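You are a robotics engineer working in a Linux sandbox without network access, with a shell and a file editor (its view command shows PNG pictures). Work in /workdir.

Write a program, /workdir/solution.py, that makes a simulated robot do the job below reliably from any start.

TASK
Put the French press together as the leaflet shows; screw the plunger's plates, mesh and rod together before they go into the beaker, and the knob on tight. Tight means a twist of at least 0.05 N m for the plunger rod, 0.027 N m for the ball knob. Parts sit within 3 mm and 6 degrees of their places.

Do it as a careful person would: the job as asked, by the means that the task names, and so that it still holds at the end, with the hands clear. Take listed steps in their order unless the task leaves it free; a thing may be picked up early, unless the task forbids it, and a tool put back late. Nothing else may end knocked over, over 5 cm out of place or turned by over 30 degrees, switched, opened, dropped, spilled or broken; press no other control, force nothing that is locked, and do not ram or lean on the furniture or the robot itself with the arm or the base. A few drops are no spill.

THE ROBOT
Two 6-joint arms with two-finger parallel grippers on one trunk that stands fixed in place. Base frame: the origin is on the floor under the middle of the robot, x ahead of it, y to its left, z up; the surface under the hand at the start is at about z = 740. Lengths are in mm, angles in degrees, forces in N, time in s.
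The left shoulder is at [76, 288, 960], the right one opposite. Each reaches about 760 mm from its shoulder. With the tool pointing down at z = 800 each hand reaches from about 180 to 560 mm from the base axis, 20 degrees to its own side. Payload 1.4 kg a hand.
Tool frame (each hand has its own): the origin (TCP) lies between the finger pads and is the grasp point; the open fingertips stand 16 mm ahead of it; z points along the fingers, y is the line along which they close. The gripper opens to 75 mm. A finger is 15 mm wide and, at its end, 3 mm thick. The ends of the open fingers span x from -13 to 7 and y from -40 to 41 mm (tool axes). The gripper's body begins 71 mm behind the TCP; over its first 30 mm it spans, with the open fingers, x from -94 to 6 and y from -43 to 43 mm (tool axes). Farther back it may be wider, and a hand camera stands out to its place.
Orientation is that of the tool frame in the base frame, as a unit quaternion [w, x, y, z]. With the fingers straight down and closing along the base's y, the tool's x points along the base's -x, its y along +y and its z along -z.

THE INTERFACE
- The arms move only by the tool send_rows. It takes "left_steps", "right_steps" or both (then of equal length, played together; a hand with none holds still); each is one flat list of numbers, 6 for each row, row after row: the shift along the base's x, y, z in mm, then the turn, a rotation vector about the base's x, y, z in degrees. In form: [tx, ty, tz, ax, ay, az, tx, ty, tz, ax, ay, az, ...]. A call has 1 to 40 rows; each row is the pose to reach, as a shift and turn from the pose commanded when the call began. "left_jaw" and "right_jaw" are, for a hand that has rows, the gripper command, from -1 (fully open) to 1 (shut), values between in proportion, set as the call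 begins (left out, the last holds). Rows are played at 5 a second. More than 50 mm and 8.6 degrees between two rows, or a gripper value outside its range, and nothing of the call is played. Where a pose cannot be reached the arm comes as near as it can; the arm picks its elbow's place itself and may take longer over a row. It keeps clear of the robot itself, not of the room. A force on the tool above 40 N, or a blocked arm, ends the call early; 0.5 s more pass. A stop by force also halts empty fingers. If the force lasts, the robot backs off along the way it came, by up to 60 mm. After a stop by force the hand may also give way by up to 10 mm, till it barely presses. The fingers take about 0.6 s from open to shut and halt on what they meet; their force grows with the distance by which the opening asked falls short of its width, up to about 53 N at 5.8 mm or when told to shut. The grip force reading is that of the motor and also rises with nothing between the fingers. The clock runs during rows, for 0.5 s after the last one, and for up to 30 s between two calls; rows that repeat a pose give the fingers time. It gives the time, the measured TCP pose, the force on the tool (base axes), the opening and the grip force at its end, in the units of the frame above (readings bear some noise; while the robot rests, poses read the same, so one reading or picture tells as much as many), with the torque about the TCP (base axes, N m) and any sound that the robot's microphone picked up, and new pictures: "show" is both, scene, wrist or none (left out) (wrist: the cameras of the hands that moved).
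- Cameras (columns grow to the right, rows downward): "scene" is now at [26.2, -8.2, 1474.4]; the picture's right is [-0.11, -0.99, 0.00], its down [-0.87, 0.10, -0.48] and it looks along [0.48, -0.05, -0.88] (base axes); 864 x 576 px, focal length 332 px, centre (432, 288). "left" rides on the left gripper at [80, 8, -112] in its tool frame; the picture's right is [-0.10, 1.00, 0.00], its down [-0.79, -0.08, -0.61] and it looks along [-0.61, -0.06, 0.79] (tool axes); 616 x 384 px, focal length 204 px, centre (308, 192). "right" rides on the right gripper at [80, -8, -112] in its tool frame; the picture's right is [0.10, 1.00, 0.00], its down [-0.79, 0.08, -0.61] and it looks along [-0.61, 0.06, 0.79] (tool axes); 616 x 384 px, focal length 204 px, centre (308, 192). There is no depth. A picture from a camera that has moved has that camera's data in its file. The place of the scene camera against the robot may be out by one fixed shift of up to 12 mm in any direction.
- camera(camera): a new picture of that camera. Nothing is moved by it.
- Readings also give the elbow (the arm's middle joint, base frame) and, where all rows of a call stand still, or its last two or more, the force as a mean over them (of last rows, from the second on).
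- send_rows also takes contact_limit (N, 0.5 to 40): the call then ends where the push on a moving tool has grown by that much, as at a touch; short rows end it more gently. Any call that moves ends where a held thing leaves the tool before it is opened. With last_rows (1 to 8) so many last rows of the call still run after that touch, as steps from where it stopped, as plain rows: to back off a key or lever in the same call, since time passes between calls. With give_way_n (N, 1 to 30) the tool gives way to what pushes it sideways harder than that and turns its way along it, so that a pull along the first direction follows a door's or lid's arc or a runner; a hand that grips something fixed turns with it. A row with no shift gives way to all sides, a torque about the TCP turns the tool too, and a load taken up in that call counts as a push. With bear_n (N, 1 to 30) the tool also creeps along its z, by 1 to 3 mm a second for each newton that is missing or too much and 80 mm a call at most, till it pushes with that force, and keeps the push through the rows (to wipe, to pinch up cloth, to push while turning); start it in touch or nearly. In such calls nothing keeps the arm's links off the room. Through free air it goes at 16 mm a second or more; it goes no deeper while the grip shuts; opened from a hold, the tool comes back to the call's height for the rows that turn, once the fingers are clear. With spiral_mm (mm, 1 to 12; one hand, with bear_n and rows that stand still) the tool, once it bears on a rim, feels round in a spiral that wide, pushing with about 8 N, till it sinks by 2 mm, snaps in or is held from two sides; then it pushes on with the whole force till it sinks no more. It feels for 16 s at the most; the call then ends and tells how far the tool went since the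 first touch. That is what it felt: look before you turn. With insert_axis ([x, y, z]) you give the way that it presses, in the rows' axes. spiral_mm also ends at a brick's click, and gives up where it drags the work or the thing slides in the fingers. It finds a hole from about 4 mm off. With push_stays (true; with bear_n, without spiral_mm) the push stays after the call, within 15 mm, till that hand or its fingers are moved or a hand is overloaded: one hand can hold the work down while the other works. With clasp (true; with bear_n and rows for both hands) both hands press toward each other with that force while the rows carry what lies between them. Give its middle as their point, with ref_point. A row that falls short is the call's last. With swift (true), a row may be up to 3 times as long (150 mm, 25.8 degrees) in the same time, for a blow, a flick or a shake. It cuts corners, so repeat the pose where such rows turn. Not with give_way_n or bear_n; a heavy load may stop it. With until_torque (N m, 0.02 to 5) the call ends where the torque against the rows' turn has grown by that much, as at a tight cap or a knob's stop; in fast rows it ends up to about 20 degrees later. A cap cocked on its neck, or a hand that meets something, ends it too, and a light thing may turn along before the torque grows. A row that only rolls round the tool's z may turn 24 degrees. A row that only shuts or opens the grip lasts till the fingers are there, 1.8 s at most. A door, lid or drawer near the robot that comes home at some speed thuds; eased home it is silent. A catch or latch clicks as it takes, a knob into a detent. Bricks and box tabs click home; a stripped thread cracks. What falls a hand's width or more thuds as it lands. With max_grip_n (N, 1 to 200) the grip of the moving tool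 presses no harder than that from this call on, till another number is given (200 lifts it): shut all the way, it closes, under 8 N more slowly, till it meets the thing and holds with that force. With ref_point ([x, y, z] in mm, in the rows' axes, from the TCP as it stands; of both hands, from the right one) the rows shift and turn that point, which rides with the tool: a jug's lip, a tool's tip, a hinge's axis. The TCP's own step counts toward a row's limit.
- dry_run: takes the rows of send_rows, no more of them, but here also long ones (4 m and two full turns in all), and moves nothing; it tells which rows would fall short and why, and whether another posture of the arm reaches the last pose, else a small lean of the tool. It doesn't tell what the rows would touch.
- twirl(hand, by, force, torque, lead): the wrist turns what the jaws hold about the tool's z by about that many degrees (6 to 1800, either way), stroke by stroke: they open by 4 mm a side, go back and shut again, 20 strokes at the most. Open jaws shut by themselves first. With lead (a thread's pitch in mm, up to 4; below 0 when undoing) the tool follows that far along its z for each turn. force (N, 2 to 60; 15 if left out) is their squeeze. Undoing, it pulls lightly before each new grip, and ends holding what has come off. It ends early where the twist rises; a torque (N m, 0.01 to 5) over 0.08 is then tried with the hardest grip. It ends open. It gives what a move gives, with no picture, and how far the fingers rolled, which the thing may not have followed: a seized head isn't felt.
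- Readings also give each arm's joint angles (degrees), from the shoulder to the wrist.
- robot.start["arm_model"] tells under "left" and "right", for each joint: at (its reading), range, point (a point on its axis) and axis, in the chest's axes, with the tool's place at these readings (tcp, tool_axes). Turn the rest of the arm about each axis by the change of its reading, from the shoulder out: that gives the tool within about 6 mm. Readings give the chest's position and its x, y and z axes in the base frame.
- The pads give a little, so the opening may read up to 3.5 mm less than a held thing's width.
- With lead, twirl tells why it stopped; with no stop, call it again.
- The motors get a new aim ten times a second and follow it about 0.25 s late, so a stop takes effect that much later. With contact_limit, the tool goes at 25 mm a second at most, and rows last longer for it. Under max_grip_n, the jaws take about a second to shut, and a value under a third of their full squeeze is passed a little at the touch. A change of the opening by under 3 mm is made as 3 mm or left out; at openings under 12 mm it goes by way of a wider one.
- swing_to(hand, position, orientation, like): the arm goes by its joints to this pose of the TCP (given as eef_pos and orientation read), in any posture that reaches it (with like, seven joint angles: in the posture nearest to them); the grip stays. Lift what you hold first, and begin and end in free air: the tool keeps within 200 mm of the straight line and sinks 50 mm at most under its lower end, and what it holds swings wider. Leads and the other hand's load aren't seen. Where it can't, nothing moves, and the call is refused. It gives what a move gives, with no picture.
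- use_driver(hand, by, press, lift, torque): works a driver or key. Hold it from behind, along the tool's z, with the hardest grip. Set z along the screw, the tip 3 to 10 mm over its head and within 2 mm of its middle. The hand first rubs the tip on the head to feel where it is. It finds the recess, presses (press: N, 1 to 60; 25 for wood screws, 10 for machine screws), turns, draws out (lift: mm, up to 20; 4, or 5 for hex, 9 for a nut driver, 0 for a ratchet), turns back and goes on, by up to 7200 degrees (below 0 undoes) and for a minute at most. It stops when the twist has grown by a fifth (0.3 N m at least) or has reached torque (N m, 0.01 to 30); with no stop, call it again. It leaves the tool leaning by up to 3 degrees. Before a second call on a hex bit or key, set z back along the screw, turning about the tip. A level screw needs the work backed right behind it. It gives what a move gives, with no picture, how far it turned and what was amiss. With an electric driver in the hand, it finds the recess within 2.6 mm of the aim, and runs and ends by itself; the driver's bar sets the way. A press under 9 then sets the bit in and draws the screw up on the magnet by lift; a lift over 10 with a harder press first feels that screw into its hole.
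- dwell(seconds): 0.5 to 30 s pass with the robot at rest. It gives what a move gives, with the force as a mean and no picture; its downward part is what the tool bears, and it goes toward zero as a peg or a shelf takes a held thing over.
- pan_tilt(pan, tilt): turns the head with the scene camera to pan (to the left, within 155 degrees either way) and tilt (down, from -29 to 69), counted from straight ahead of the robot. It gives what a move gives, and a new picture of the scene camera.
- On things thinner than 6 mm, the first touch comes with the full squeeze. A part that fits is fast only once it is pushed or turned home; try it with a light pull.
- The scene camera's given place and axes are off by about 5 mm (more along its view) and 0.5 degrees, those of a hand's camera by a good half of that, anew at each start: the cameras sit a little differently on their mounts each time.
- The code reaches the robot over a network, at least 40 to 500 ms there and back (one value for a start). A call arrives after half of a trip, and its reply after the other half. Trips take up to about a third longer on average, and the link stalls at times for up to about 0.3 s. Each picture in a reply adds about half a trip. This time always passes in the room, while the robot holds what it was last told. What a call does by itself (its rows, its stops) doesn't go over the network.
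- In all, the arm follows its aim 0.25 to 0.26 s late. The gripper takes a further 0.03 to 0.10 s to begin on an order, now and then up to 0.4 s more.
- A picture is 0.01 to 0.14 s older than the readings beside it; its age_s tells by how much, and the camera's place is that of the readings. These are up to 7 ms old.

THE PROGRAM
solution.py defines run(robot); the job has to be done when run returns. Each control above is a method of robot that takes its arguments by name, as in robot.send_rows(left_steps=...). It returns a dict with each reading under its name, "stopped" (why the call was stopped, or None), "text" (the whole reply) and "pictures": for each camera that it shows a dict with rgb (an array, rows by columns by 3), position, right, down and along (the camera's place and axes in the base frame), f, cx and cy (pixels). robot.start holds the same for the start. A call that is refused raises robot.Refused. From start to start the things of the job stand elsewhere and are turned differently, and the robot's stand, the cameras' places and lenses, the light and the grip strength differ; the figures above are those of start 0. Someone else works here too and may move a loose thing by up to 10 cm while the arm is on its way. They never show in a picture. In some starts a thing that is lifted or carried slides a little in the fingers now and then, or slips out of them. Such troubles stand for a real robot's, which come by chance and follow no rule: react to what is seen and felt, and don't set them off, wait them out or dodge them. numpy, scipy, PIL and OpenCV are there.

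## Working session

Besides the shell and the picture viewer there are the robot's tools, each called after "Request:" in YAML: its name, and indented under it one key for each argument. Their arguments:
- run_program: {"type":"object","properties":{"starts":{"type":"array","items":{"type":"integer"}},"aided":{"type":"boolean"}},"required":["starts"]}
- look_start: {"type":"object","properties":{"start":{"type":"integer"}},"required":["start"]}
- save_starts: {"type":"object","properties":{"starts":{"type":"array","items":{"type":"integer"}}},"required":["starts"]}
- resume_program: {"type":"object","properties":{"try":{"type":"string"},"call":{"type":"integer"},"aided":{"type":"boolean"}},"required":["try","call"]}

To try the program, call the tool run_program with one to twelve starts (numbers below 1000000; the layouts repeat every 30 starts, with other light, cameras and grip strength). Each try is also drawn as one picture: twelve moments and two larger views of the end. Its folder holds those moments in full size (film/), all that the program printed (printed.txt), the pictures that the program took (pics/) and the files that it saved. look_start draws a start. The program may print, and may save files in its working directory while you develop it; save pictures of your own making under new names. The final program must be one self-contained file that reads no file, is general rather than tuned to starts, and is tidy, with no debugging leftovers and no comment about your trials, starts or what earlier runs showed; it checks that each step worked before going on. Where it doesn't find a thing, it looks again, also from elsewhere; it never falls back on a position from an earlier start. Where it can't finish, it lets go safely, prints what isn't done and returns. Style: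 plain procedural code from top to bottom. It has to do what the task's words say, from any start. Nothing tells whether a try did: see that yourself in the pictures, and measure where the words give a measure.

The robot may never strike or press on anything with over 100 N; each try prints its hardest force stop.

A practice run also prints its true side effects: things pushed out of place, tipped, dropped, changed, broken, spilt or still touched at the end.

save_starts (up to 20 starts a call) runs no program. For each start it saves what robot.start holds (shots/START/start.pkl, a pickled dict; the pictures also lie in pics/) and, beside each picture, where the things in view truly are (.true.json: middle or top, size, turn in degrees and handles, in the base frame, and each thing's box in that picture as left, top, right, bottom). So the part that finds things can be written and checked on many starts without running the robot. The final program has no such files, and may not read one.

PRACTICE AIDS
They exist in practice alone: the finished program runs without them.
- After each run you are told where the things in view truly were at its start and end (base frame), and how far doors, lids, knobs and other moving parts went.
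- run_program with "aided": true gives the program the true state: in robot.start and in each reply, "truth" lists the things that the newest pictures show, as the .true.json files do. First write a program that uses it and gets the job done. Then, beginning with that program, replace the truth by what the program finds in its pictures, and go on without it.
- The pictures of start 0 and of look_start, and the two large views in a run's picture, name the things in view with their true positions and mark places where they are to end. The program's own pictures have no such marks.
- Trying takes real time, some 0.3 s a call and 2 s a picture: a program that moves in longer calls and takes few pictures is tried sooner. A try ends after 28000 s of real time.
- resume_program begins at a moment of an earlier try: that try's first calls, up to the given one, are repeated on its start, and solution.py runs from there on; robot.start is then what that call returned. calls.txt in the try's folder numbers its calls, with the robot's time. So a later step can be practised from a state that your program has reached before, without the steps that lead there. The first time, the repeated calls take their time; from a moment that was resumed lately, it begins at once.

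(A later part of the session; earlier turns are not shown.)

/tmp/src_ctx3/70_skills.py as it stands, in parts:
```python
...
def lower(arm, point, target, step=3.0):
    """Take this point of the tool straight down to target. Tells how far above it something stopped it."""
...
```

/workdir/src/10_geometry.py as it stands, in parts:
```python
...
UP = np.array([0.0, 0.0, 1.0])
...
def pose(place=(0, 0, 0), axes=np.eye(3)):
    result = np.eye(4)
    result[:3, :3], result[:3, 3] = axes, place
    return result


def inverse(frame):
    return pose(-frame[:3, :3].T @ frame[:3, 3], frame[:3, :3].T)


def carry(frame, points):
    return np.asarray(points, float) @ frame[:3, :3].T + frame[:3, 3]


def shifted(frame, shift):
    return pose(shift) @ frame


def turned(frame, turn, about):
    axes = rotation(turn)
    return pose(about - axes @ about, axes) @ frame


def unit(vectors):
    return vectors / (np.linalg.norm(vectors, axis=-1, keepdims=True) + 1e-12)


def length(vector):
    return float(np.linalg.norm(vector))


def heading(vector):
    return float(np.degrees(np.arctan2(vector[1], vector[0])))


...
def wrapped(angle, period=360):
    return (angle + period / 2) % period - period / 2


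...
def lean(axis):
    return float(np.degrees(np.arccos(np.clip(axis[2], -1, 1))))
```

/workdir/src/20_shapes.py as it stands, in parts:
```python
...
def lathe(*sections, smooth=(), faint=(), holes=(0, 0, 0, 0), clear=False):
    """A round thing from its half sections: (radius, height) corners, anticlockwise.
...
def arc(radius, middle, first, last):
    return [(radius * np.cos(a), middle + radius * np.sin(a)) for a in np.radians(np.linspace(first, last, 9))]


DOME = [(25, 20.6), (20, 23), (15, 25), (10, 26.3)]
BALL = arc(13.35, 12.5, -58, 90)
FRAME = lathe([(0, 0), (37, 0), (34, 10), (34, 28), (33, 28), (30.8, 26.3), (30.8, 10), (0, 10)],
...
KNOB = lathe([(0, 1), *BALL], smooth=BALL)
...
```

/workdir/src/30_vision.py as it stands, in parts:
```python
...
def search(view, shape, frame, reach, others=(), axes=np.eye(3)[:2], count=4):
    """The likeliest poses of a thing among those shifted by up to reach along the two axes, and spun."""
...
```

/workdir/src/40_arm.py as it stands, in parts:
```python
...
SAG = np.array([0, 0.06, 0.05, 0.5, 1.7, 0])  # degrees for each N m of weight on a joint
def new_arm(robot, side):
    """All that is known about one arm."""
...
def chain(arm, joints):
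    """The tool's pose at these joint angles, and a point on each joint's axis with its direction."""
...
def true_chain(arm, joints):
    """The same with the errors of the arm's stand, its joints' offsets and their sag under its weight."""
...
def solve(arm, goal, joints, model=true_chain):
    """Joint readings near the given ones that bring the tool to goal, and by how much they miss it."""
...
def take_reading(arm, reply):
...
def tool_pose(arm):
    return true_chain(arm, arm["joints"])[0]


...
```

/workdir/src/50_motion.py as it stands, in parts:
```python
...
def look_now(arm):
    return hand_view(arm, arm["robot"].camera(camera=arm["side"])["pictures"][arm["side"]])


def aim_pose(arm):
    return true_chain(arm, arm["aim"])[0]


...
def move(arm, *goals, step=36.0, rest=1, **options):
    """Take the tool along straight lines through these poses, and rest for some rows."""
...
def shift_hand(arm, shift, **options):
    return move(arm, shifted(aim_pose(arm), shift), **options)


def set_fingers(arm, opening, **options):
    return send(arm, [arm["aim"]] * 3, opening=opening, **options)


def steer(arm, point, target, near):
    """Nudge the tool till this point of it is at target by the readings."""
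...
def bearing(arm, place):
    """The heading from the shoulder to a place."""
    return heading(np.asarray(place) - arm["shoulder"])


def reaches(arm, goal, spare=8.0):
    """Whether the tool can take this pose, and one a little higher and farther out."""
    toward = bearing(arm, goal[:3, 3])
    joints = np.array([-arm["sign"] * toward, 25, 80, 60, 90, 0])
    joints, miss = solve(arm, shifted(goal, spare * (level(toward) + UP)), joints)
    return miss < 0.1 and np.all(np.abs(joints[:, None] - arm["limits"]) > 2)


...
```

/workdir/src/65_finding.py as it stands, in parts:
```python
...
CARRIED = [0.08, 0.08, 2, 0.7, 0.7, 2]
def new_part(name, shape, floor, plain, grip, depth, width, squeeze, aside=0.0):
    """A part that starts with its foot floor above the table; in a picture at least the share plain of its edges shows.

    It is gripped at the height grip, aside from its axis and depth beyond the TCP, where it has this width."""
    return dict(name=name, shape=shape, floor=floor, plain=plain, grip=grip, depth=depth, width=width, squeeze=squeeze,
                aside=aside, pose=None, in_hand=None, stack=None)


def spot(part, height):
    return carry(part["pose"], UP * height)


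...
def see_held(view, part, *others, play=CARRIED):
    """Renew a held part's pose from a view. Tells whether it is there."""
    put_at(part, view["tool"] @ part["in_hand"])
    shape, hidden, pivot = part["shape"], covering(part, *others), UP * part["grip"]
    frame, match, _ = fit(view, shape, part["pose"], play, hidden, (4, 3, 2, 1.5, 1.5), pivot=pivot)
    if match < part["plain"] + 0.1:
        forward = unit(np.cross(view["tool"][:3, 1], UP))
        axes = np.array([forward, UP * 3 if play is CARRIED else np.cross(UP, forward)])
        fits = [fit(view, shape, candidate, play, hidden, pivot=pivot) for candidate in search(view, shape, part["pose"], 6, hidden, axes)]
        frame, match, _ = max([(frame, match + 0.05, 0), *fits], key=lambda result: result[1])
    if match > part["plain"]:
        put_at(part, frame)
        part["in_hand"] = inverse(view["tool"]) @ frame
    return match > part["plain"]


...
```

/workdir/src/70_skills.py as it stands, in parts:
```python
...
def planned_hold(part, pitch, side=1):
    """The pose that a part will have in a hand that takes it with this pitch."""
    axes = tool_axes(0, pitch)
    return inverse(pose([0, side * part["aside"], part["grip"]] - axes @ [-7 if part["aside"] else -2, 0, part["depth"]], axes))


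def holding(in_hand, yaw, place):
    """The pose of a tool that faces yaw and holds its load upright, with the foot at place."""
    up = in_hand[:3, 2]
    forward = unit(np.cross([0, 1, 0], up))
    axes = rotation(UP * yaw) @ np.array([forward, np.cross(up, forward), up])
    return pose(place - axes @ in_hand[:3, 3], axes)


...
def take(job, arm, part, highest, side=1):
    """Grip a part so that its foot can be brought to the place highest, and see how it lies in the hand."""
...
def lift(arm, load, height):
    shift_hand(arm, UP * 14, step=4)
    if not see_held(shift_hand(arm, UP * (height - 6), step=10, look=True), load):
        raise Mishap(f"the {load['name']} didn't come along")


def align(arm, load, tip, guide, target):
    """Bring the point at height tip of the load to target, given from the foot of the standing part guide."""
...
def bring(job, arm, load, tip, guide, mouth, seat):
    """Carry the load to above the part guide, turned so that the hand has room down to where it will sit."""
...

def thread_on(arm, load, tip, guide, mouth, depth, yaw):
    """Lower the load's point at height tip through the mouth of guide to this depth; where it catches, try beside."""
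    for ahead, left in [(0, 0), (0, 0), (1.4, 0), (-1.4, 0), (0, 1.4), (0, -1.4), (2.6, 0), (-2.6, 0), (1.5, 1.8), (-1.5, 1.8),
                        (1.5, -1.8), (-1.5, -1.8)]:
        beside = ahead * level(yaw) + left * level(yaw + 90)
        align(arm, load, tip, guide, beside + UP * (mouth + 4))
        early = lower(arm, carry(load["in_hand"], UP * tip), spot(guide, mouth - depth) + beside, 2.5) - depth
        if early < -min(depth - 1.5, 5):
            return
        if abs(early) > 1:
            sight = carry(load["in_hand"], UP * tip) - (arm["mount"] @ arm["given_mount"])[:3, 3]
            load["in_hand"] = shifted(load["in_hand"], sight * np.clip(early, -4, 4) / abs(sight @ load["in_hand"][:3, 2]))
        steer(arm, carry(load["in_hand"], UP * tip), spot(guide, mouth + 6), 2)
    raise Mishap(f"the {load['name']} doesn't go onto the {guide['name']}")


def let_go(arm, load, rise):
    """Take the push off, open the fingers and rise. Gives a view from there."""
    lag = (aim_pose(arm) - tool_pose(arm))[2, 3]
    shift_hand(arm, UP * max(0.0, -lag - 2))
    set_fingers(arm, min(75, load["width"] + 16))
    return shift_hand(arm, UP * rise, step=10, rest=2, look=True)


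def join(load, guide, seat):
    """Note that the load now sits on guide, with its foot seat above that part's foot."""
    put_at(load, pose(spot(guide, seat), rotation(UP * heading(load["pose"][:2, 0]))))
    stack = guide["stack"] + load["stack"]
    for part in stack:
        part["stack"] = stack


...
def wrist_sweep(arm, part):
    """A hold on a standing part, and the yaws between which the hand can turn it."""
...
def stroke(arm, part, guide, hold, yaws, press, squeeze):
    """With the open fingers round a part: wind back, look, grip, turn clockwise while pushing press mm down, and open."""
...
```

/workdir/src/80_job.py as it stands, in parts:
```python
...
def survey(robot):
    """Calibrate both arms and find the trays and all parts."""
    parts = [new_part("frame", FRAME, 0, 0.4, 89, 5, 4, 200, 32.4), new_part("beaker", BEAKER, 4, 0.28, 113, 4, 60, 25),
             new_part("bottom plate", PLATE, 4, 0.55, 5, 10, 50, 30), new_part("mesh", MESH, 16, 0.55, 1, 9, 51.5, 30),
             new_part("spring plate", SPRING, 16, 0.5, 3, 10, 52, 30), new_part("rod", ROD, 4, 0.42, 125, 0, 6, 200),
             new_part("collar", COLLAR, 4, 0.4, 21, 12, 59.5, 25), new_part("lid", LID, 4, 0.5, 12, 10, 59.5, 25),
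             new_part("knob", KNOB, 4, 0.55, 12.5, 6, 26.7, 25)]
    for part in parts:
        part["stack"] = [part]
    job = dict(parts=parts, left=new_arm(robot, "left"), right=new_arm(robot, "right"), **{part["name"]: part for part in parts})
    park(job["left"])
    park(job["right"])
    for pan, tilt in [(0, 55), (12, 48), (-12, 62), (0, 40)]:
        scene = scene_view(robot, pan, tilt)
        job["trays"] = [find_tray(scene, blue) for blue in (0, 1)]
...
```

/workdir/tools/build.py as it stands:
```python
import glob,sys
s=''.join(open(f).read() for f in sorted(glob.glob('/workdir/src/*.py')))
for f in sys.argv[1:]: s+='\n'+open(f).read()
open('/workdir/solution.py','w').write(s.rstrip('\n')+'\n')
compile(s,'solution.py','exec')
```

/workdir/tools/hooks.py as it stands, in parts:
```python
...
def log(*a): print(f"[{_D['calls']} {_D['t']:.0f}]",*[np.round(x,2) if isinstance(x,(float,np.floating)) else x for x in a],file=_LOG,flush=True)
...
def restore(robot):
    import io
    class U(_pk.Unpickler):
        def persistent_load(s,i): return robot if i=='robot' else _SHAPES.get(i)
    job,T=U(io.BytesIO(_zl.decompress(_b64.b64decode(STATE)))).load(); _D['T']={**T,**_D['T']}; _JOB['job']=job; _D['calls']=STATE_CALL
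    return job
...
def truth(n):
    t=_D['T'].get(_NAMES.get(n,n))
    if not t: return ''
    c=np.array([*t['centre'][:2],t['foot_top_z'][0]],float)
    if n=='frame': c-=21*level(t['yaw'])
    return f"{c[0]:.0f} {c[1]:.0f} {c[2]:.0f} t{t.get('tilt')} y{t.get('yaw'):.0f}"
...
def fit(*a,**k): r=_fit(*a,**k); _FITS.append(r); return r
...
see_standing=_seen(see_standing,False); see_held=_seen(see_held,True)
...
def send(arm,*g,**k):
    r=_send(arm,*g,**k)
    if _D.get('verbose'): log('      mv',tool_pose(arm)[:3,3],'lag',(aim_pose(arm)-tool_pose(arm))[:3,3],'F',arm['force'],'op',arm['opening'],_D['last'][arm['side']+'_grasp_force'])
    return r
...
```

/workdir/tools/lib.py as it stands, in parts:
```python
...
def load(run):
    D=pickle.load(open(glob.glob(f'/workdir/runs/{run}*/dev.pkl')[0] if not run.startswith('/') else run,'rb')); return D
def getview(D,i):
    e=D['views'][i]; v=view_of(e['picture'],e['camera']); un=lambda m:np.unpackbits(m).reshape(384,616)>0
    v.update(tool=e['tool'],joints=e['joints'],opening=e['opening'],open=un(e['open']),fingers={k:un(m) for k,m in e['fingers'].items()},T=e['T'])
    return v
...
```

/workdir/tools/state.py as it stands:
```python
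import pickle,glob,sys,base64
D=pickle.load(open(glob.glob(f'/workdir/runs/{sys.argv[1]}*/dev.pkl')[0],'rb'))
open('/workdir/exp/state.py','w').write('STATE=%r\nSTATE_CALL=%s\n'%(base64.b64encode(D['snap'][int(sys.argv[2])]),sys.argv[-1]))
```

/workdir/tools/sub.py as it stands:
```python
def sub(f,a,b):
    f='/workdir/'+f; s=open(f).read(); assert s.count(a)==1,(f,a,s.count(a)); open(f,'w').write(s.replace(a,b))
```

View /workdir/view/a.png

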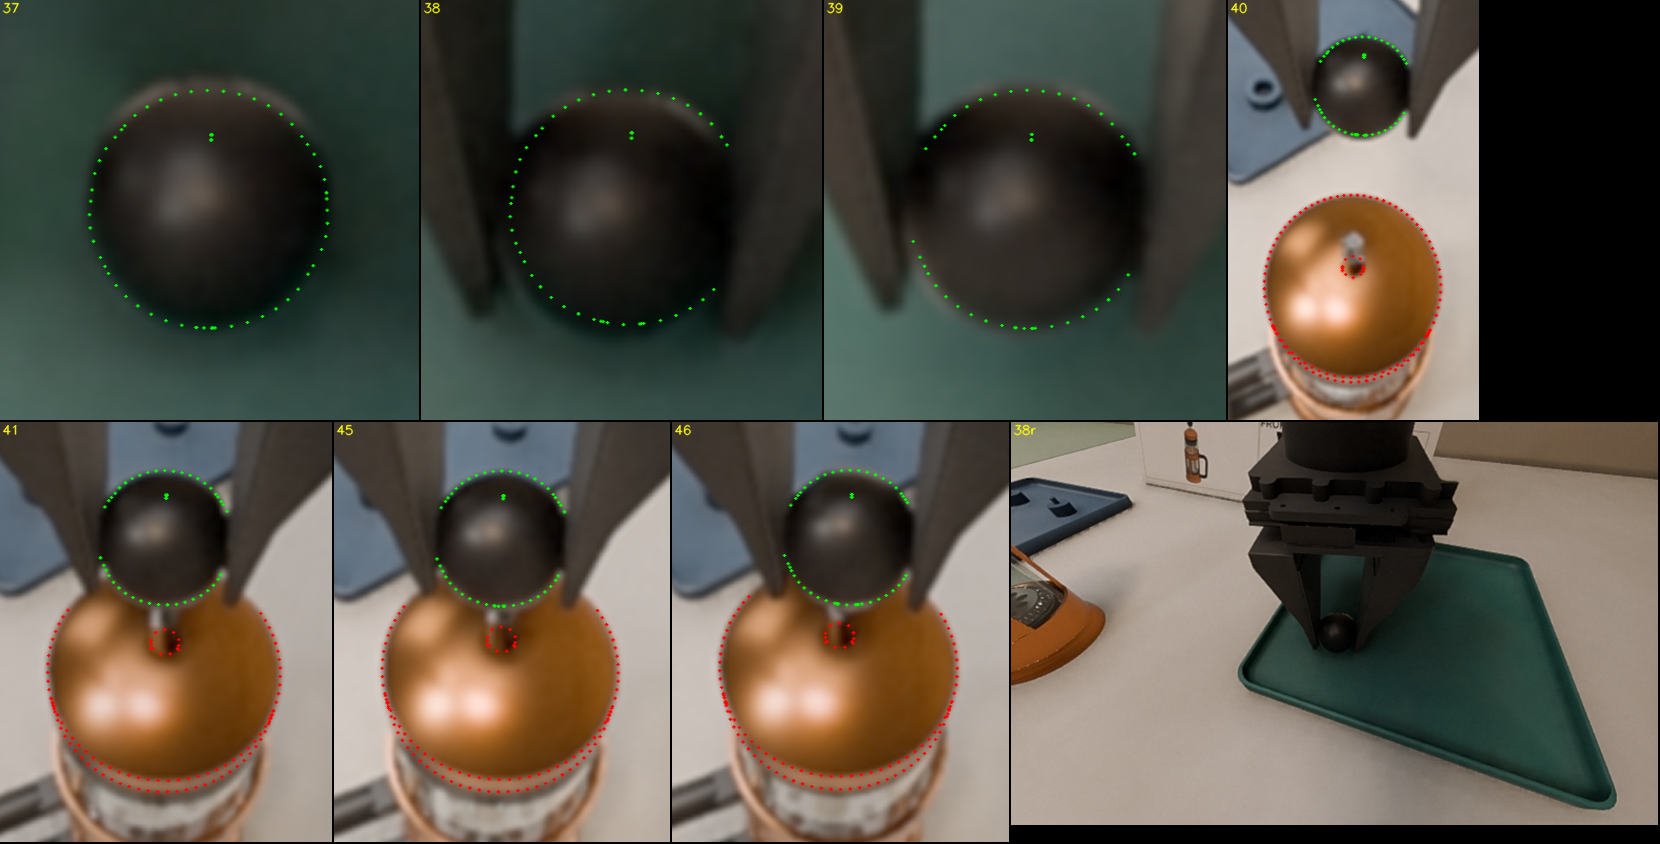

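```bash
cd /workdir; cat > /tmp/k.py <<'E'
exec(open('/workdir/tools/lib.py').read())
D=load('022')
print(D['views'][39]['T']['ball knob'])
for r in (13.35,13.6,13.8,14,14.2):
    B=arc(r,12,-58,90); K=lathe([(0,0.1),*B],smooth=B); out=[]
    for i in (35,36,37,39,40,41,42,43,44):
        v=getview(D,i); fr=[f for f in D['views'][i]['fits'] if 'knob' in f[0]][0][1]
        if i>=39: fr=v['tool']@pose([-2.4,-.2,17.3],np.diag([-1.,1,-1]))
        f,m,n=fit(v,K,fr,[2,2,2,.01,.01,.01] if i<39 else CARRIED,windows=(3,2,1.5,1.5))
        out.append(f"{m:.2f}/{(f-fr)[2,3]:+.1f}")
    print(r,*out)
E
python3 /tmp/k.py
```

```text
{'name': 'ball knob', 'centre': [364.0, -238.0, 790.0], 'size': [28.0, 28.0, 26.0], 'yaw': -90.0, 'tilt': 0, 'foot_top_z': [777.0, 804.0]}
13.35 0.88/+0.5 0.86/+0.7 0.71/+0.8 0.59/+1.0 0.49/+1.5 0.69/+1.2 0.67/+1.3 0.68/+1.3 0.68/+1.3
13.6 0.88/-0.7 0.85/-0.7 0.75/+0.1 0.70/+1.0 0.68/+1.2 0.82/+1.3 0.80/+1.3 0.80/+1.3 0.81/+1.3
13.8 0.90/-1.3 0.86/-1.6 0.69/+0.1 0.62/+0.9 0.84/+1.0 0.78/+1.4 0.77/+1.3 0.78/+1.3 0.82/+1.2
14 0.51/-0.6 0.76/-1.6 0.69/-0.1 0.47/+0.6 0.83/+0.8 0.61/+0.7 0.62/+0.6 0.60/+0.6 0.62/+0.6
14.2 0.47/-0.5 0.41/-0.6 0.60/+0.5 0.57/+0.1 0.70/+0.6 0.67/+0.2 0.71/+0.2 0.71/+0.2 0.71/+0.1
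```

```bash
cd /workdir; cat > /tmp/p.py <<'E'
exec(open('tools/sub.py').read())
sub('src/20_shapes.py','BALL = arc(13.35, 12.5, -58, 90)','BALL = arc(13.65, 12.3, -58, 90)')
sub('src/65_finding.py','''        forward = unit(np.cross(view["tool"][:3, 1], UP))
        axes = np.array([forward, UP * 3 if play is CARRIED else np.cross(UP, forward)])
        fits = [fit(view, shape, candidate, play, hidden, pivot=pivot) for candidate in search(view, shape, part["pose"], 6, hidden, axes)]
''','''        slid = [shifted(part["pose"], UP * rise) for rise in (4, -4, -8, -12, -16)]
        candidates = slid if play is CARRIED else search(view, shape, part["pose"], 6, hidden)
        fits = [fit(view, shape, candidate, play, hidden, pivot=pivot) for candidate in candidates]
''')
sub('src/70_skills.py','def thread_on(arm, load, tip, guide, mouth, depth, yaw):','def thread_on(arm, load, tip, guide, mouth, depth, yaw, push=5.5):')
sub('src/70_skills.py','spot(guide, mouth - depth) + beside, 2.5) - depth','spot(guide, mouth - depth) + beside, 2.5, push) - depth')
sub('src/80_job.py','new_part("knob", KNOB, 4, 0.55, 12.5, 6, 26.7, 25)','new_part("knob", KNOB, 4, 0.45, 12.3, 6, 27.3, 200)')
E
python3 /tmp/p.py; python3 tools/state.py 022 643; cat > exp/e9.py <<'E'
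def rel():
    T=_D['T']; y=lambda n:T[n]['yaw']
    return f"k-r {wrapped(y('ball knob')-y('plunger rod')):.0f} r-p {wrapped(y('plunger rod')-y('bottom plate')):.0f} knob {truth('knob')} rod {truth('rod')} lid {truth('lid')} bk y{y('glass beaker')} fr {truth('frame')}"
def run(robot):
    job=restore(robot); arm, knob, lid = job["right"], job["knob"], job["lid"]
    knob.update(squeeze=200,width=27.3,plain=0.45,grip=12.3)
    take(job, arm, knob, spot(lid, 64))
    lift(arm, knob, 30)
    yaw = bring(job, arm, knob, 0, lid, 49.5, 38)
    align(arm, knob, 0, lid, UP * 53.5)
    _D['verbose']=1
    log(lower(arm, knob['in_hand'][:3,3], spot(lid, 35), 2, 3)); look_now(arm); log(rel())
    _D['verbose']=0
    join(knob, lid, (tool_pose(arm)@knob['in_hand'])[2,3]-lid['pose'][2,3]); let_go(arm,knob,0); log(rel())
    hold,yaws=wrist_sweep(arm,knob); log(hold,yaws)
    for k in range(14):
        stroke(arm,knob,lid,hold,yaws,3,15); look_now(arm); log(rel(),'h',knob['pose'][2,3]-lid['pose'][2,3])
E
python3 tools/build.py exp/e9.py exp/state.py tools/hooks.py
```

```text
(no output)
```

Request:
resume_program:
  try: "022_start25"
  call: 643
  aided: true

```text
start 25: the program ran to its end; ended at 1643 s after 123 calls; force stops 0; side effects: none; picture: runs/023_start25/film.png
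truly, at the start (base frame, mm): copper frame middle [427.0, -74.0, 789.0], turned 151.0 degrees; glass beaker middle [463.0, -334.0, 806.0], turned -90.0 degrees; bottom plate middle [355.0, 240.0, 759.0], turned -90.0 degrees; mesh disc middle [445.0, 240.0, 757.0], turned -90.0 degrees; spring plate middle [445.0, 150.0, 759.0], turned -90.0 degrees; strainer collar middle [463.0, -238.0, 756.0], turned -90.0 degrees; copper lid middle [367.0, -334.0, 757.0], turned -90.0 degrees; plunger rod middle [355.0, 150.0, 821.0], turned -90.0 degrees; ball knob middle [367.0, -238.0, 757.0], turned -90.0 degrees; teal tray middle [415.0, -286.0, 747.0], turned -90.0 degrees; blue tray middle [400.0, 195.0, 752.0], turned -90.0 degrees; leaflet middle [646.0, -67.0, 873.0], turned -92.0 degrees
truly, at the end (base frame, mm): copper frame middle [282.0, -23.0, 789.0], turned 167.0 degrees; glass beaker middle [302.0, -27.0, 812.0], turned -40.0 degrees; bottom plate middle [301.0, -26.0, 769.0], turned 74.0 degrees; mesh disc middle [301.0, -26.0, 765.0], turned 47.0 degrees; spring plate middle [301.0, -26.0, 769.0], turned 100.0 degrees; strainer collar middle [301.0, -27.0, 871.0], turned -52.0 degrees; copper lid middle [300.0, -26.0, 890.0], turned -13.0 degrees; plunger rod middle [301.0, -26.0, 849.0], turned 73.0 degrees; ball knob middle [301.0, -26.0, 930.0], turned 35.0 degrees; blue tray middle [400.0, 197.0, 752.0], turned -90.0 degrees; teal tray middle [415.0, -286.0, 747.0], turned -90.0 degrees; leaflet middle [646.0, -67.0, 873.0], turned -92.0 degrees
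```

```bash
cd /workdir; W=190 tools/L 023 | grep -v "stand lid\|stroke knob" | head -100
```

```text
[643 1262] best_stance pitch 0 twist 0
[644 1266] v0 stand knob [364.7 -234.8 743.7] m 0.91 49 y 0 | 367 -238 744 t0 y-90
[645 1268] v1 stand knob [365. -234.6 743.4] m 0.86 55 y 0 | 367 -238 744 t0 y-90
[651 1275] v2 stand knob [365.2 -235.7 743.3] m 0.77 59 y 0 | 367 -238 744 t0 y-90
[652 1277] v3 held knob [363.7 -238.3 743.3] m 0.19 41 in [-3.4 0.3 17.9] [-0.1 -0.5] lean 0.2 op 25.8 | 367 -236 744 t0 y-91
[652 1277] take knob 
[654 1281] v4 held knob [364. -234.7 777.9] m 0.56 44 in [-3.4 0.3 17.5] [-0.1 -0.5] lean 0.5 op 25.8 | 366 -237 778 t0 y-91
[654 1281] best_stance pitch 1 twist 0
[655 1286] v5 held knob [323. 2.5 953.7] m 0.57 46 in [-3.4 0.3 17.] [-0.1 -0.5] lean 0.4 op 25.8 | 322 -2 953 t1 y-55
[657 1288] v6 held knob [302.4 -20.8 934.7] m 0.86 45 in [-3.4 0.3 17.1] [-0.1 -0.5] lean 0.4 op 25.8 | 302 -25 934 t1 y-55
[660 1292] v7 held knob [302.4 -23.2 931.4] m 0.82 45 in [-3.4 0.3 17.1] [-0.1 -0.5] lean 0.4 op 25.8 | 301 -26 931 t1 y-55
[664 1297] v8 held knob [303.5 -24.1 931.4] m 0.75 45 in [-3.4 0.3 17.1] [-0. -0.5] lean 0.3 op 25.8 | 302 -27 931 t1 y-55
[665 1297] v9 held knob [303.5 -24.1 931.4] m 0.74 44 in [-3.4 0.3 17.] [-0. -0.5] lean 0.3 op 25.8 | 302 -27 931 t1 y-55
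[666 1297] v10 held knob [303.5 -24.2 931.5] m 0.78 44 in [-3.4 0.3 17.1] [-0. -0.5] lean 0.3 op 25.8 | 302 -27 931 t1 y-55
[667 1302] mv [302.9 -27. 948.3] lag [1.5 -2.2 -0.1] F [-0.3 0.6 0.] op 25.8 58.2
[668 1303] mv [301.7 -27.8 944.4] lag [1.7 -1.9 1.8] F [1.3 1.2 1.8] op 25.8 58.2
[669 1304] mv [302. -27.8 943.1] lag [1.4 -1.8 1.1] F [1.7 2.1 0.2] op 25.8 58.1
[670 1305] mv [301.8 -27.8 941.] lag [1.4 -1.6 1.2] F [1.6 1.2 0.2] op 25.8 58.4
[671 1307] mv [301.8 -27.3 940.1] lag [1.3 -2. 0.1] F [1. 1.8 1.7] op 25.8 57.7
[672 1308] mv [301.5 -27.7 939.8] lag [1.5 -1.9 -1.6] F [1.3 1.3 1.7] op 25.8 58.5
[673 1309] mv [301.3 -28.1 939.6] lag [1.8 -1.5 -3.4] F [0.8 1.6 2.8] op 25.8 57.7
[673 1309] lower 10.14
[673 1309] 10.14
[674 1309] k-r -53 r-p -1 knob 302 -28 923 t1 y-55 rod 302 -28 772 t0 y-2 lid 303 -28 877 t0 y-37 bk y-36 fr 303 -28 740 t0 y167
[677 1314] let_go knob 
[677 1314] k-r -53 r-p -1 knob 303 -29 923 t0 y-55 rod 303 -29 772 t0 y-2 lid 303 -28 877 t0 y-37 bk y-36 fr 303 -28 740 t0 y167
[677 1314] [[-1. 0. 0. -2.]
 [0. 1. 0. 0.]
 [0. 0. -1. 18.3]
 [0. 0. 0. 1.]] [148.4 123.4 98.4 73.4 48.4 23.4 -1.6 -26.6 -51.6]
[684 1334] k-r 110 r-p -1 knob 302 -28 922 t0 y106 rod 302 -28 772 t0 y-4 lid 302 -28 877 t0 y-35 bk y-37 fr 303 -28 740 t0 y167 h 45.38
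[691 1359] k-r -88 r-p -1 knob 302 -28 922 t0 y-93 rod 302 -28 772 t0 y-5 lid 302 -28 877 t0 y-32 bk y-37 fr 303 -28 740 t0 y167 h 44.74
[696 1381] k-r 72 r-p -1 knob 302 -27 921 t0 y67 rod 302 -27 772 t0 y-5 lid 302 -27 877 t0 y-31 bk y-37 fr 303 -28 740 t0 y167 h 44.68
[701 1403] k-r -125 r-p -1 knob 301 -27 921 t0 y-131 rod 301 -27 772 t0 y-6 lid 301 -27 877 t0 y-29 bk y-37 fr 303 -28 740 t0 y167 h 44.35
[706 1425] k-r 37 r-p 0 knob 301 -27 920 t0 y29 rod 301 -27 772 t0 y-8 lid 301 -26 877 t0 y-26 bk y-37 fr 302 -28 740 t0 y167 h 43.6
[713 1450] k-r -159 r-p -1 knob 301 -27 920 t0 y-171 rod 301 -27 772 t0 y-12 lid 301 -27 877 t0 y-25 bk y-38 fr 302 -28 740 t0 y167 h 42.84
[720 1474] k-r 3 r-p -1 knob 301 -27 919 t0 y-10 rod 301 -27 772 t0 y-13 lid 300 -27 877 t0 y-22 bk y-38 fr 302 -28 740 t0 y167 h 43.39
[725 1496] k-r 164 r-p 0 knob 301 -27 919 t0 y150 rod 301 -27 772 t0 y-14 lid 302 -27 877 t0 y-20 bk y-38 fr 302 -28 740 t0 y167 h 41.84
[732 1521] k-r -33 r-p 0 knob 301 -27 918 t0 y-49 rod 301 -27 772 t0 y-16 lid 300 -26 877 t0 y-19 bk y-38 fr 302 -28 740 t0 y167 h 42.65
[738 1544] k-r 129 r-p 0 knob 301 -26 917 t0 y112 rod 301 -26 772 t0 y-17 lid 301 -26 877 t0 y-17 bk y-38 fr 302 -28 740 t0 y167 h 40.44
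[746 1570] k-r -35 r-p 0 knob 301 -27 917 t0 y-87 rod 301 -27 772 t0 y-52 lid 301 -27 877 t0 y-18 bk y-39 fr 302 -28 740 t0 y167 h 40.64
[754 1596] k-r -38 r-p 0 knob 301 -27 917 t0 y73 rod 301 -27 772 t0 y111 lid 301 -28 877 t0 y-17 bk y-39 fr 302 -28 740 t0 y167 h 40.79
[761 1621] k-r -38 r-p -1 knob 302 -26 917 t0 y-125 rod 302 -26 772 t0 y-87 lid 301 -26 877 t0 y-14 bk y-40 fr 302 -28 740 t0 y167 h 41.05
[766 1643] k-r -38 r-p -1 knob 301 -26 917 t0 y35 rod 301 -26 772 t0 y73 lid 300 -26 877 t0 y-13 bk y-40 fr 302 -28 740 t0 y167 h 39.58
[766 1643] real 462.27 cpu 18.6
```

```bash
cd /workdir; python3 tools/state.py 023 765 766; cat > exp/e10.py <<'E'
def rel():
    T=_D['T']; y=lambda n:T[n]['yaw']
    return f"k-r {wrapped(y('ball knob')-y('plunger rod')):.0f} r-p {wrapped(y('plunger rod')-y('bottom plate')):.0f} knob {truth('knob')} plate y{y('bottom plate')} lid y{y('copper lid')} bk y{y('glass beaker')} fr {truth('frame')}"
def run(robot):
    job=restore(robot); arm, knob, lid = job["right"], job["knob"], job["lid"]
    hold,yaws=wrist_sweep(arm,knob); mid=yaws[4]
    move(arm,*[holding(hold,y,spot(knob,0)) for y in yaws[:3:-1]])
    for press,tq in ((14,0.02),(14,0.03),(14,0.04),(22,0.05),(22,0.06),(22,0.07),(30,0.08),(30,0.09),(30,0.1),(38,0.12),(38,0.14),(45,0.17),(45,0.2)):
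        view=move(arm,holding(hold,mid+25,spot(knob,0)),rest=2,look=True); see_standing(view,lid,8)
        steer(arm,hold[:3,3],spot(knob,0),0.8)
        set_fingers(arm,0,max_grip_n=200); f0=arm['force']; shift_hand(arm,-UP*press,step=4,rest=3); f1=arm['force']
        about=carry(aim_pose(arm),[-2,0,0]); a0=aim_pose(arm); h0=heading(tool_pose(arm)[:2,1]); z0=tool_pose(arm)[2,3]; m0=_D['last']['right_moment']
        st=False
        try: move(arm,*[turned(a0,-UP*2*k,about) for k in range(1,26)],rest=1,until_torque=tq)
        except Mishap as e: st=True
        log(press,tq,st,'turn',wrapped(heading(tool_pose(arm)[:2,1])-h0),'F',f1-f0,m0,_D['last']['right_moment'])
        move(arm,shifted(tool_pose(arm),-UP*2),step=4)
        set_fingers(arm,56,look=True); log('    ',rel())
E
python3 tools/build.py exp/e10.py exp/state.py tools/hooks.py
```

```text
(no output)
```

Request:
resume_program:
  try: "023_start25"
  call: 766
  aided: true

```text
start 25: the program ran to its end; ended at 1936 s after 105 calls; force stops 0; side effects: none; picture: runs/024_start25/film.png
truly, at the start (base frame, mm): copper frame middle [427.0, -74.0, 789.0], turned 151.0 degrees; glass beaker middle [463.0, -334.0, 806.0], turned -90.0 degrees; bottom plate middle [355.0, 240.0, 759.0], turned -90.0 degrees; mesh disc middle [445.0, 240.0, 757.0], turned -90.0 degrees; spring plate middle [445.0, 150.0, 759.0], turned -90.0 degrees; strainer collar middle [463.0, -238.0, 756.0], turned -90.0 degrees; copper lid middle [367.0, -334.0, 757.0], turned -90.0 degrees; plunger rod middle [355.0, 150.0, 821.0], turned -90.0 degrees; ball knob middle [367.0, -238.0, 757.0], turned -90.0 degrees; teal tray middle [415.0, -286.0, 747.0], turned -90.0 degrees; blue tray middle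 [400.0, 195.0, 752.0], turned -90.0 degrees; leaflet middle [646.0, -67.0, 873.0], turned -92.0 degrees
truly, at the end (base frame, mm): copper frame middle [282.0, -21.0, 789.0], turned 161.0 degrees; glass beaker middle [302.0, -27.0, 812.0], turned -75.0 degrees; spring plate middle [302.0, -26.0, 769.0], turned -2.0 degrees; strainer collar middle [301.0, -27.0, 871.0], turned -87.0 degrees; copper lid middle [302.0, -26.0, 890.0], turned -46.0 degrees; plunger rod middle [302.0, -25.0, 849.0], turned -41.0 degrees; ball knob middle [302.0, -25.0, 930.0], turned -94.0 degrees; blue tray middle [400.0, 197.0, 752.0], turned -90.0 degrees; teal tray middle [415.0, -286.0, 747.0], turned -90.0 degrees; leaflet middle [646.0, -67.0, 873.0], turned -92.0 degrees
```

```bash
cd /workdir; W=150 tools/L 024 | grep -v "stand lid\|stroke knob\|torque grew" | head -100
```

```text
[773 1664] 14 0.02 True turn -23.54 F [3.9 6. 7.7] [-0.08,0.18,-0.03] [-0.06,0.07,0]
[775 1667] k-r -46 r-p -16 knob 302 -29 917 t0 y12 plate y74 lid y-17 bk y-42 fr 302 -28 740 t0 y166
[782 1685] 14 0.03 True turn -30.87 F [0.8 3. 6.9] [-0.1,0.2,-0.03] [-0.06,0.01,-0.01]
[784 1688] k-r -53 r-p -40 knob 302 -30 917 t0 y-19 plate y74 lid y-21 bk y-45 fr 302 -28 740 t0 y166
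[790 1708] 14 0.04 False turn -48.87 F [2.8 4.1 5.6] [-0.01,0.17,0.01] [-0.08,0,0.07]
[792 1712] k-r -53 r-p -89 knob 301 -29 917 t0 y-68 plate y74 lid y-22 bk y-47 fr 302 -28 740 t0 y165
[798 1727] 22 0.05 True turn -15.1 F [3.6 3.5 11.4] [-0.1,0.25,0.01] [-0.04,0.08,-0.01]
[800 1730] k-r -54 r-p -103 knob 302 -30 917 t0 y-83 plate y74 lid y-23 bk y-49 fr 302 -28 740 t0 y165
[805 1744] 22 0.06 True turn -24.78 F [1.5 3.4 10.2] [-0.1,0.23,0.01] [0,-0.01,-0.01]
[807 1747] k-r -53 r-p -128 knob 301 -30 917 t0 y-107 plate y74 lid y-23 bk y-51 fr 302 -28 740 t0 y165
[813 1767] 22 0.07 False turn -48.83 F [2.9 4.8 11.5] [-0.12,0.21,-0.02] [-0.17,-0.02,0.06]
[815 1771] k-r -53 r-p -177 knob 300 -29 917 t0 y-156 plate y74 lid y-25 bk y-54 fr 302 -29 740 t0 y164
[821 1789] 30 0.08 True turn -33.85 F [1.3 1.8 13.] [-0.05,0.24,0.02] [-0.02,0.03,-0.03]
[823 1792] k-r -53 r-p 149 knob 301 -30 917 t0 y170 plate y74 lid y-27 bk y-56 fr 302 -28 740 t0 y164
[828 1811] 30 0.09 False turn -48.78 F [1.5 3.3 15.1] [-0.15,0.29,-0.01] [-0.34,-0.08,0.19]
[830 1815] k-r -53 r-p 102 knob 301 -28 917 t0 y123 plate y74 lid y-31 bk y-59 fr 302 -28 740 t0 y163
[836 1836] 30 0.1 False turn -48.8 F [1.8 2.8 15.] [-0.09,0.24,0.03] [-0.43,-0.09,0.12]
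[838 1840] k-r -53 r-p 54 knob 302 -28 917 t0 y75 plate y74 lid y-33 bk y-62 fr 301 -28 740 t0 y163
[842 1856] 38 0.12 True turn -29.45 F [2.4 2.9 17.5] [-0.16,0.2,-0.02] [0.01,0.02,-0.07]
[844 1859] k-r -53 r-p 25 knob 301 -29 917 t0 y46 plate y74 lid y-35 bk y-65 fr 302 -28 740 t0 y162
[852 1881] 38 0.14 False turn -49.03 F [2.9 4.5 16.9] [-0.17,0.27,0] [-0.33,-0.17,0.11]
[854 1885] k-r -53 r-p -22 knob 301 -27 917 t0 y-1 plate y74 lid y-38 bk y-68 fr 302 -28 740 t0 y162
[862 1908] 45 0.17 False turn -48.35 F [-1.5 -0.3 20.] [-0.18,0.16,0.01] [-0.41,-0.19,0.14]
[864 1913] k-r -53 r-p -68 knob 301 -26 917 t0 y-47 plate y74 lid y-43 bk y-72 fr 302 -28 740 t0 y161
[869 1931] 45 0.2 False turn -48.51 F [0.8 1.2 18.9] [-0.17,0.24,0.06] [-0.34,-0.13,0.12]
[871 1936] k-r -53 r-p -115 knob 302 -25 917 t0 y-94 plate y74 lid y-46 bk y-75 fr 302 -28 740 t0 y161
[871 1936] real 369.84 cpu 12.96
```

```bash
cd /workdir; cat > /tmp/k.py <<'E'
exec(open('/workdir/tools/lib.py').read())
for run in ('023','024'):
  D=load(run)
  for v in D['views'][-8:] if run=='023' else D['views']:
    T=v['T']; y=lambda n:T[n]['yaw']
    print(v['call'],'k-r',wrapped(y('ball knob')-y('plunger rod')),'r-p',wrapped(y('plunger rod')-y('spring plate')+26),'mesh',wrapped(y('plunger rod')-y('mesh disc')-27),wrapped(y('plunger rod')-y('bottom plate')), end=' | ' if v['call']%1 else '\n')
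E
python3 /tmp/k.py; grep -v "^ *$" runs/024*/printed.txt | tail -5; tail -3 runs/024*/calls.txt | cut -c1-300
```

```text
739 k-r 129.0 r-p 0.0 mesh 0.0 0.0
746 k-r -35.0 r-p 0.0 mesh 0.0 0.0
747 k-r -35.0 r-p 0.0 mesh 0.0 0.0
754 k-r -38.0 r-p 0.0 mesh 0.0 0.0
755 k-r -38.0 r-p 0.0 mesh 0.0 0.0
761 k-r -38.0 r-p 0.0 mesh 0.0 -1.0
762 k-r -38.0 r-p 0.0 mesh 0.0 -1.0
766 k-r -38.0 r-p -1.0 mesh -1.0 -1.0
768 k-r -38.0 r-p -1.0 mesh -1.0 -1.0
775 k-r -46.0 r-p 0.0 mesh -16.0 -16.0
776 k-r -46.0 r-p 0.0 mesh -16.0 -16.0
784 k-r -53.0 r-p -1.0 mesh -40.0 -40.0
785 k-r -53.0 r-p -1.0 mesh -40.0 -40.0
792 k-r -53.0 r-p -2.0 mesh -89.0 -89.0
793 k-r -53.0 r-p -2.0 mesh -89.0 -89.0
800 k-r -54.0 r-p -1.0 mesh -103.0 -103.0
801 k-r -54.0 r-p -1.0 mesh -103.0 -103.0
807 k-r -53.0 r-p -3.0 mesh -128.0 -128.0
808 k-r -53.0 r-p -3.0 mesh -128.0 -128.0
815 k-r -53.0 r-p -4.0 mesh -5.0 -177.0
816 k-r -53.0 r-p -4.0 mesh -5.0 -177.0
823 k-r -53.0 r-p -5.0 mesh -6.0 149.0
824 k-r -53.0 r-p -5.0 mesh -6.0 149.0
830 k-r -53.0 r-p -7.0 mesh -8.0 102.0
831 k-r -53.0 r-p -7.0 mesh -8.0 102.0
838 k-r -53.0 r-p -8.0 mesh -9.0 54.0
839 k-r -53.0 r-p -8.0 mesh -9.0 54.0
844 k-r -53.0 r-p -10.0 mesh -11.0 25.0
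845 k-r -53.0 r-p -10.0 mesh -11.0 25.0
854 k-r -53.0 r-p -10.0 mesh -11.0 -22.0
855 k-r -53.0 r-p -10.0 mesh -11.0 -22.0
864 k-r -53.0 r-p -12.0 mesh -57.0 -68.0
865 k-r -53.0 r-p -12.0 mesh -57.0 -68.0
871 k-r -53.0 r-p -13.0 mesh -14.0 -115.0
869 1931.3 s send_rows
870 1934.2 s send_rows
871 1935.9 s send_rows
```

```bash
cd /workdir
cat > /tmp/r.py <<'E'
exec(open('/workdir/tools/lib.py').read())
import json,types
def truths(n):
    T={}
    for f in glob.glob(f'/workdir/shots/{n}/**/*.true.json',recursive=True):
        J=json.load(open(f)); 
        for t in (J if isinstance(J,list) else J.get('things',J)): T[t['name']]=t
    return T
st=pickle.load(open('/workdir/shots/25/start.pkl','rb'))
arm=new_arm(types.SimpleNamespace(start=st),'left')
print(arm['limits'].T, arm['shoulder']); print(carry(inverse(arm['tool']),arm['points']), arm['axes']@arm['tool'][:3,:3])
nut=dict(grip=24,depth=0,aside=0)
for n in (22,25,12,0,11,16,28,4,5):
    p=np.r_[truths(n)['bottom plate']['centre'][:2],762]
    out=''
    for pitch in (-45,60):
        hold=planned_hold(nut,pitch)
        out+='  '+''.join('#' if reaches(arm,holding(hold,bearing(arm,p)+tw,p),4) else '.' for tw in range(-150,151,10))
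    print(n,p,round(length((p-arm['shoulder'])[:2])),out)
E
python3 /tmp/r.py
```

```text
[[-148.  -88.    2.  -88.    2. -118.]
 [ 173.  118.  175.   88.  178.  118.]] [ 59.68 300.12 919.  ]
[[ 202.19  223.16   67.43]
 [ 187.57  210.12   26.32]
 [ 141.61  170.59 -230.64]
 [ -44.28    0.46 -240.25]
 [ -73.09  -26.68 -166.27]
 [ -44.01    0.08 -130.94]] [[-0.   -0.01  1.  ]
 [-0.68  0.74  0.01]
 [-0.68  0.74  0.01]
 [-0.68  0.74  0.01]
 [-0.74 -0.68  0.  ]
 [-0.    0.   -1.  ]]
22 [355. 190. 762.] 315   ..#########.........#########..  .......#################.......
25 [355. 240. 762.] 301   ..#########.........#########..  .......#################.......
12 [405. 140. 762.] 381   ..#######.............#######..  .......#################.......
0 [330. 288. 762.] 271   ..###########.....###########..  ........#####.....#####........
11 [492. 289. 762.] 432   ...#####...............#####...  .......#################.......
16 [475. 342. 762.] 417   ...#####...............#####...  .......#################.......
28 [473. 291. 762.] 413   ...#####...............#####...  .......#################.......
4 [432. 341. 762.] 375   ..#######.............#######..  .......#################.......
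5 [405. 240. 762.] 351   ..########...........########..  .......#################.......
```

```bash
cd /workdir; python3 tools/state.py 019 293; cat > exp/e11.py <<'E'
SOFTNESS=np.array([.72,.72,.72,1.43,5.7,5.7])+SAG
def rel():
    T=_D['T']; return f"rel {wrapped(T['plunger rod']['yaw']-T['spring plate']['yaw']+26):.0f} rod {truth('rod')} spring {truth('spring plate')}"
def pressing(arm, joints, force):
    tool, points, axes = true_chain(arm, joints)
    return joints + SOFTNESS * np.sum(np.cross(tool[:3, 3] - points, -0.001 * force * UP) * axes, 1)
def kp(arm):
    tool,points,axes=chain(arm,arm['joints']); L=_D['last']; F=np.array(L.get('left_mean force',arm['force'])); M=np.array(L['left_moment'])
    tau=np.sum((np.cross(tool[:3,3]-points,F/1000)+M)*axes,1)
    log('     dq',arm['aim']-arm['joints'],'tau',np.array2string(tau,precision=2),'F',F,'M',L['left_moment'],'tcp',tool_pose(arm)[:3,3],'lean',lean(-tool_pose(arm)[:3,2]))
def run(robot):
    job=restore(robot); arm,rod,spring=job['left'],job['rod'],job['spring plate']
    take_reading(arm,robot.start)
    rod['pose'][2,3]=spring['pose'][2,3]+6
    top,yaws=wrist_sweep(arm,rod)
    hold=planned_hold(dict(rod,grip=25),-48); yaw=yaws[4]+110
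    see_standing(move(arm,*[holding(top,y,spot(rod,0)) for y in yaws[::-1]],look=True,opening=44),spring,8)
    see_standing(move(arm,holding(hold,yaw,spot(rod,100)),look=True),spring,8); log(rel())
    see_standing(move(arm,holding(hold,yaw,spot(rod,25)),step=10,look=True),spring,8); log(rel())
    for force,tq in ((6,0.03),(10,0.05),(14,0.07),(14,0.09),(18,0.09),(18,0.12)):
        see_standing(move(arm,holding(hold,yaw,spot(rod,0)),step=8,look=True),spring,8)
        steer(arm,hold[:3,3],spot(rod,0),0.8); kp(arm)
        set_fingers(arm,0,max_grip_n=200,look=True); log('op',arm['opening'],rel()); kp(arm)
        start=aim_pose(arm); path=[arm['aim']]; h0=heading(tool_pose(arm)[:2,1])
        for a in range(2,37,2): path.append(solve(arm,turned(start,-UP*a,tool_pose(arm)[:3,3]),path[-1])[0])
        send(arm,[pressing(arm,path[0],f) for f in [*np.linspace(0,force,8)[1:],force,force]],look=True); kp(arm); log(rel())
        st=False
        try:
            send(arm,[pressing(arm,q,force) for q in path],until_torque=tq); kp(arm)
            send(arm,[pressing(arm,path[-1],f) for f in np.linspace(force,0,6)[1:]])
        except Mishap: st=True
        kp(arm); turn=wrapped(heading(tool_pose(arm)[:2,1])-h0)
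        set_fingers(arm,44,look=True); log('==',force,tq,st,turn,rel())
E
python3 tools/build.py exp/e11.py exp/state.py tools/hooks.py
```

```text
(no output)
```

Request:
resume_program:
  try: "019_start25"
  call: 293
  aided: true

```text
start 25: the program ran to its end; ended at 767 s after 47 calls; force stops 0; side effects: none; picture: runs/025_start25/film.png
truly, at the start (base frame, mm): copper frame middle [427.0, -74.0, 789.0], turned 151.0 degrees; glass beaker middle [463.0, -334.0, 806.0], turned -90.0 degrees; bottom plate middle [355.0, 240.0, 759.0], turned -90.0 degrees; mesh disc middle [445.0, 240.0, 757.0], turned -90.0 degrees; spring plate middle [445.0, 150.0, 759.0], turned -90.0 degrees; strainer collar middle [463.0, -238.0, 756.0], turned -90.0 degrees; copper lid middle [367.0, -334.0, 757.0], turned -90.0 degrees; plunger rod middle [355.0, 150.0, 821.0], turned -90.0 degrees; ball knob middle [367.0, -238.0, 757.0], turned -90.0 degrees; teal tray middle [415.0, -286.0, 747.0], turned -90.0 degrees; blue tray middle [400.0, 195.0, 752.0], turned -90.0 degrees; leaflet middle [646.0, -67.0, 873.0], turned -92.0 degrees
truly, at the end (base frame, mm): copper frame middle [283.0, -23.0, 789.0], turned 167.0 degrees; glass beaker middle [303.0, -28.0, 812.0], turned -37.0 degrees; mesh disc middle [345.0, 236.0, 755.0], turned 163.0 degrees; spring plate middle [345.0, 236.0, 759.0], turned -144.0 degrees; strainer collar middle [463.0, -238.0, 756.0], turned -90.0 degrees; copper lid middle [367.0, -334.0, 757.0], turned -90.0 degrees; plunger rod middle [345.0, 236.0, 839.0], turned -177.0 degrees; ball knob middle [367.0, -238.0, 757.0], turned -90.0 degrees; blue tray middle [400.0, 196.0, 752.0], turned -90.0 degrees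; red napkin middle [361.0, -626.0, 756.0], its own corners [[326.0, -599.0, 741.0], [373.0, -547.0, 752.0], [459.0, -594.0, 766.0], [299.0, -721.0, 741.0]], 32% lying open; teal tray middle [415.0, -286.0, 747.0], turned -90.0 degrees; leaflet middle [646.0, -67.0, 873.0], turned -92.0 degrees
```

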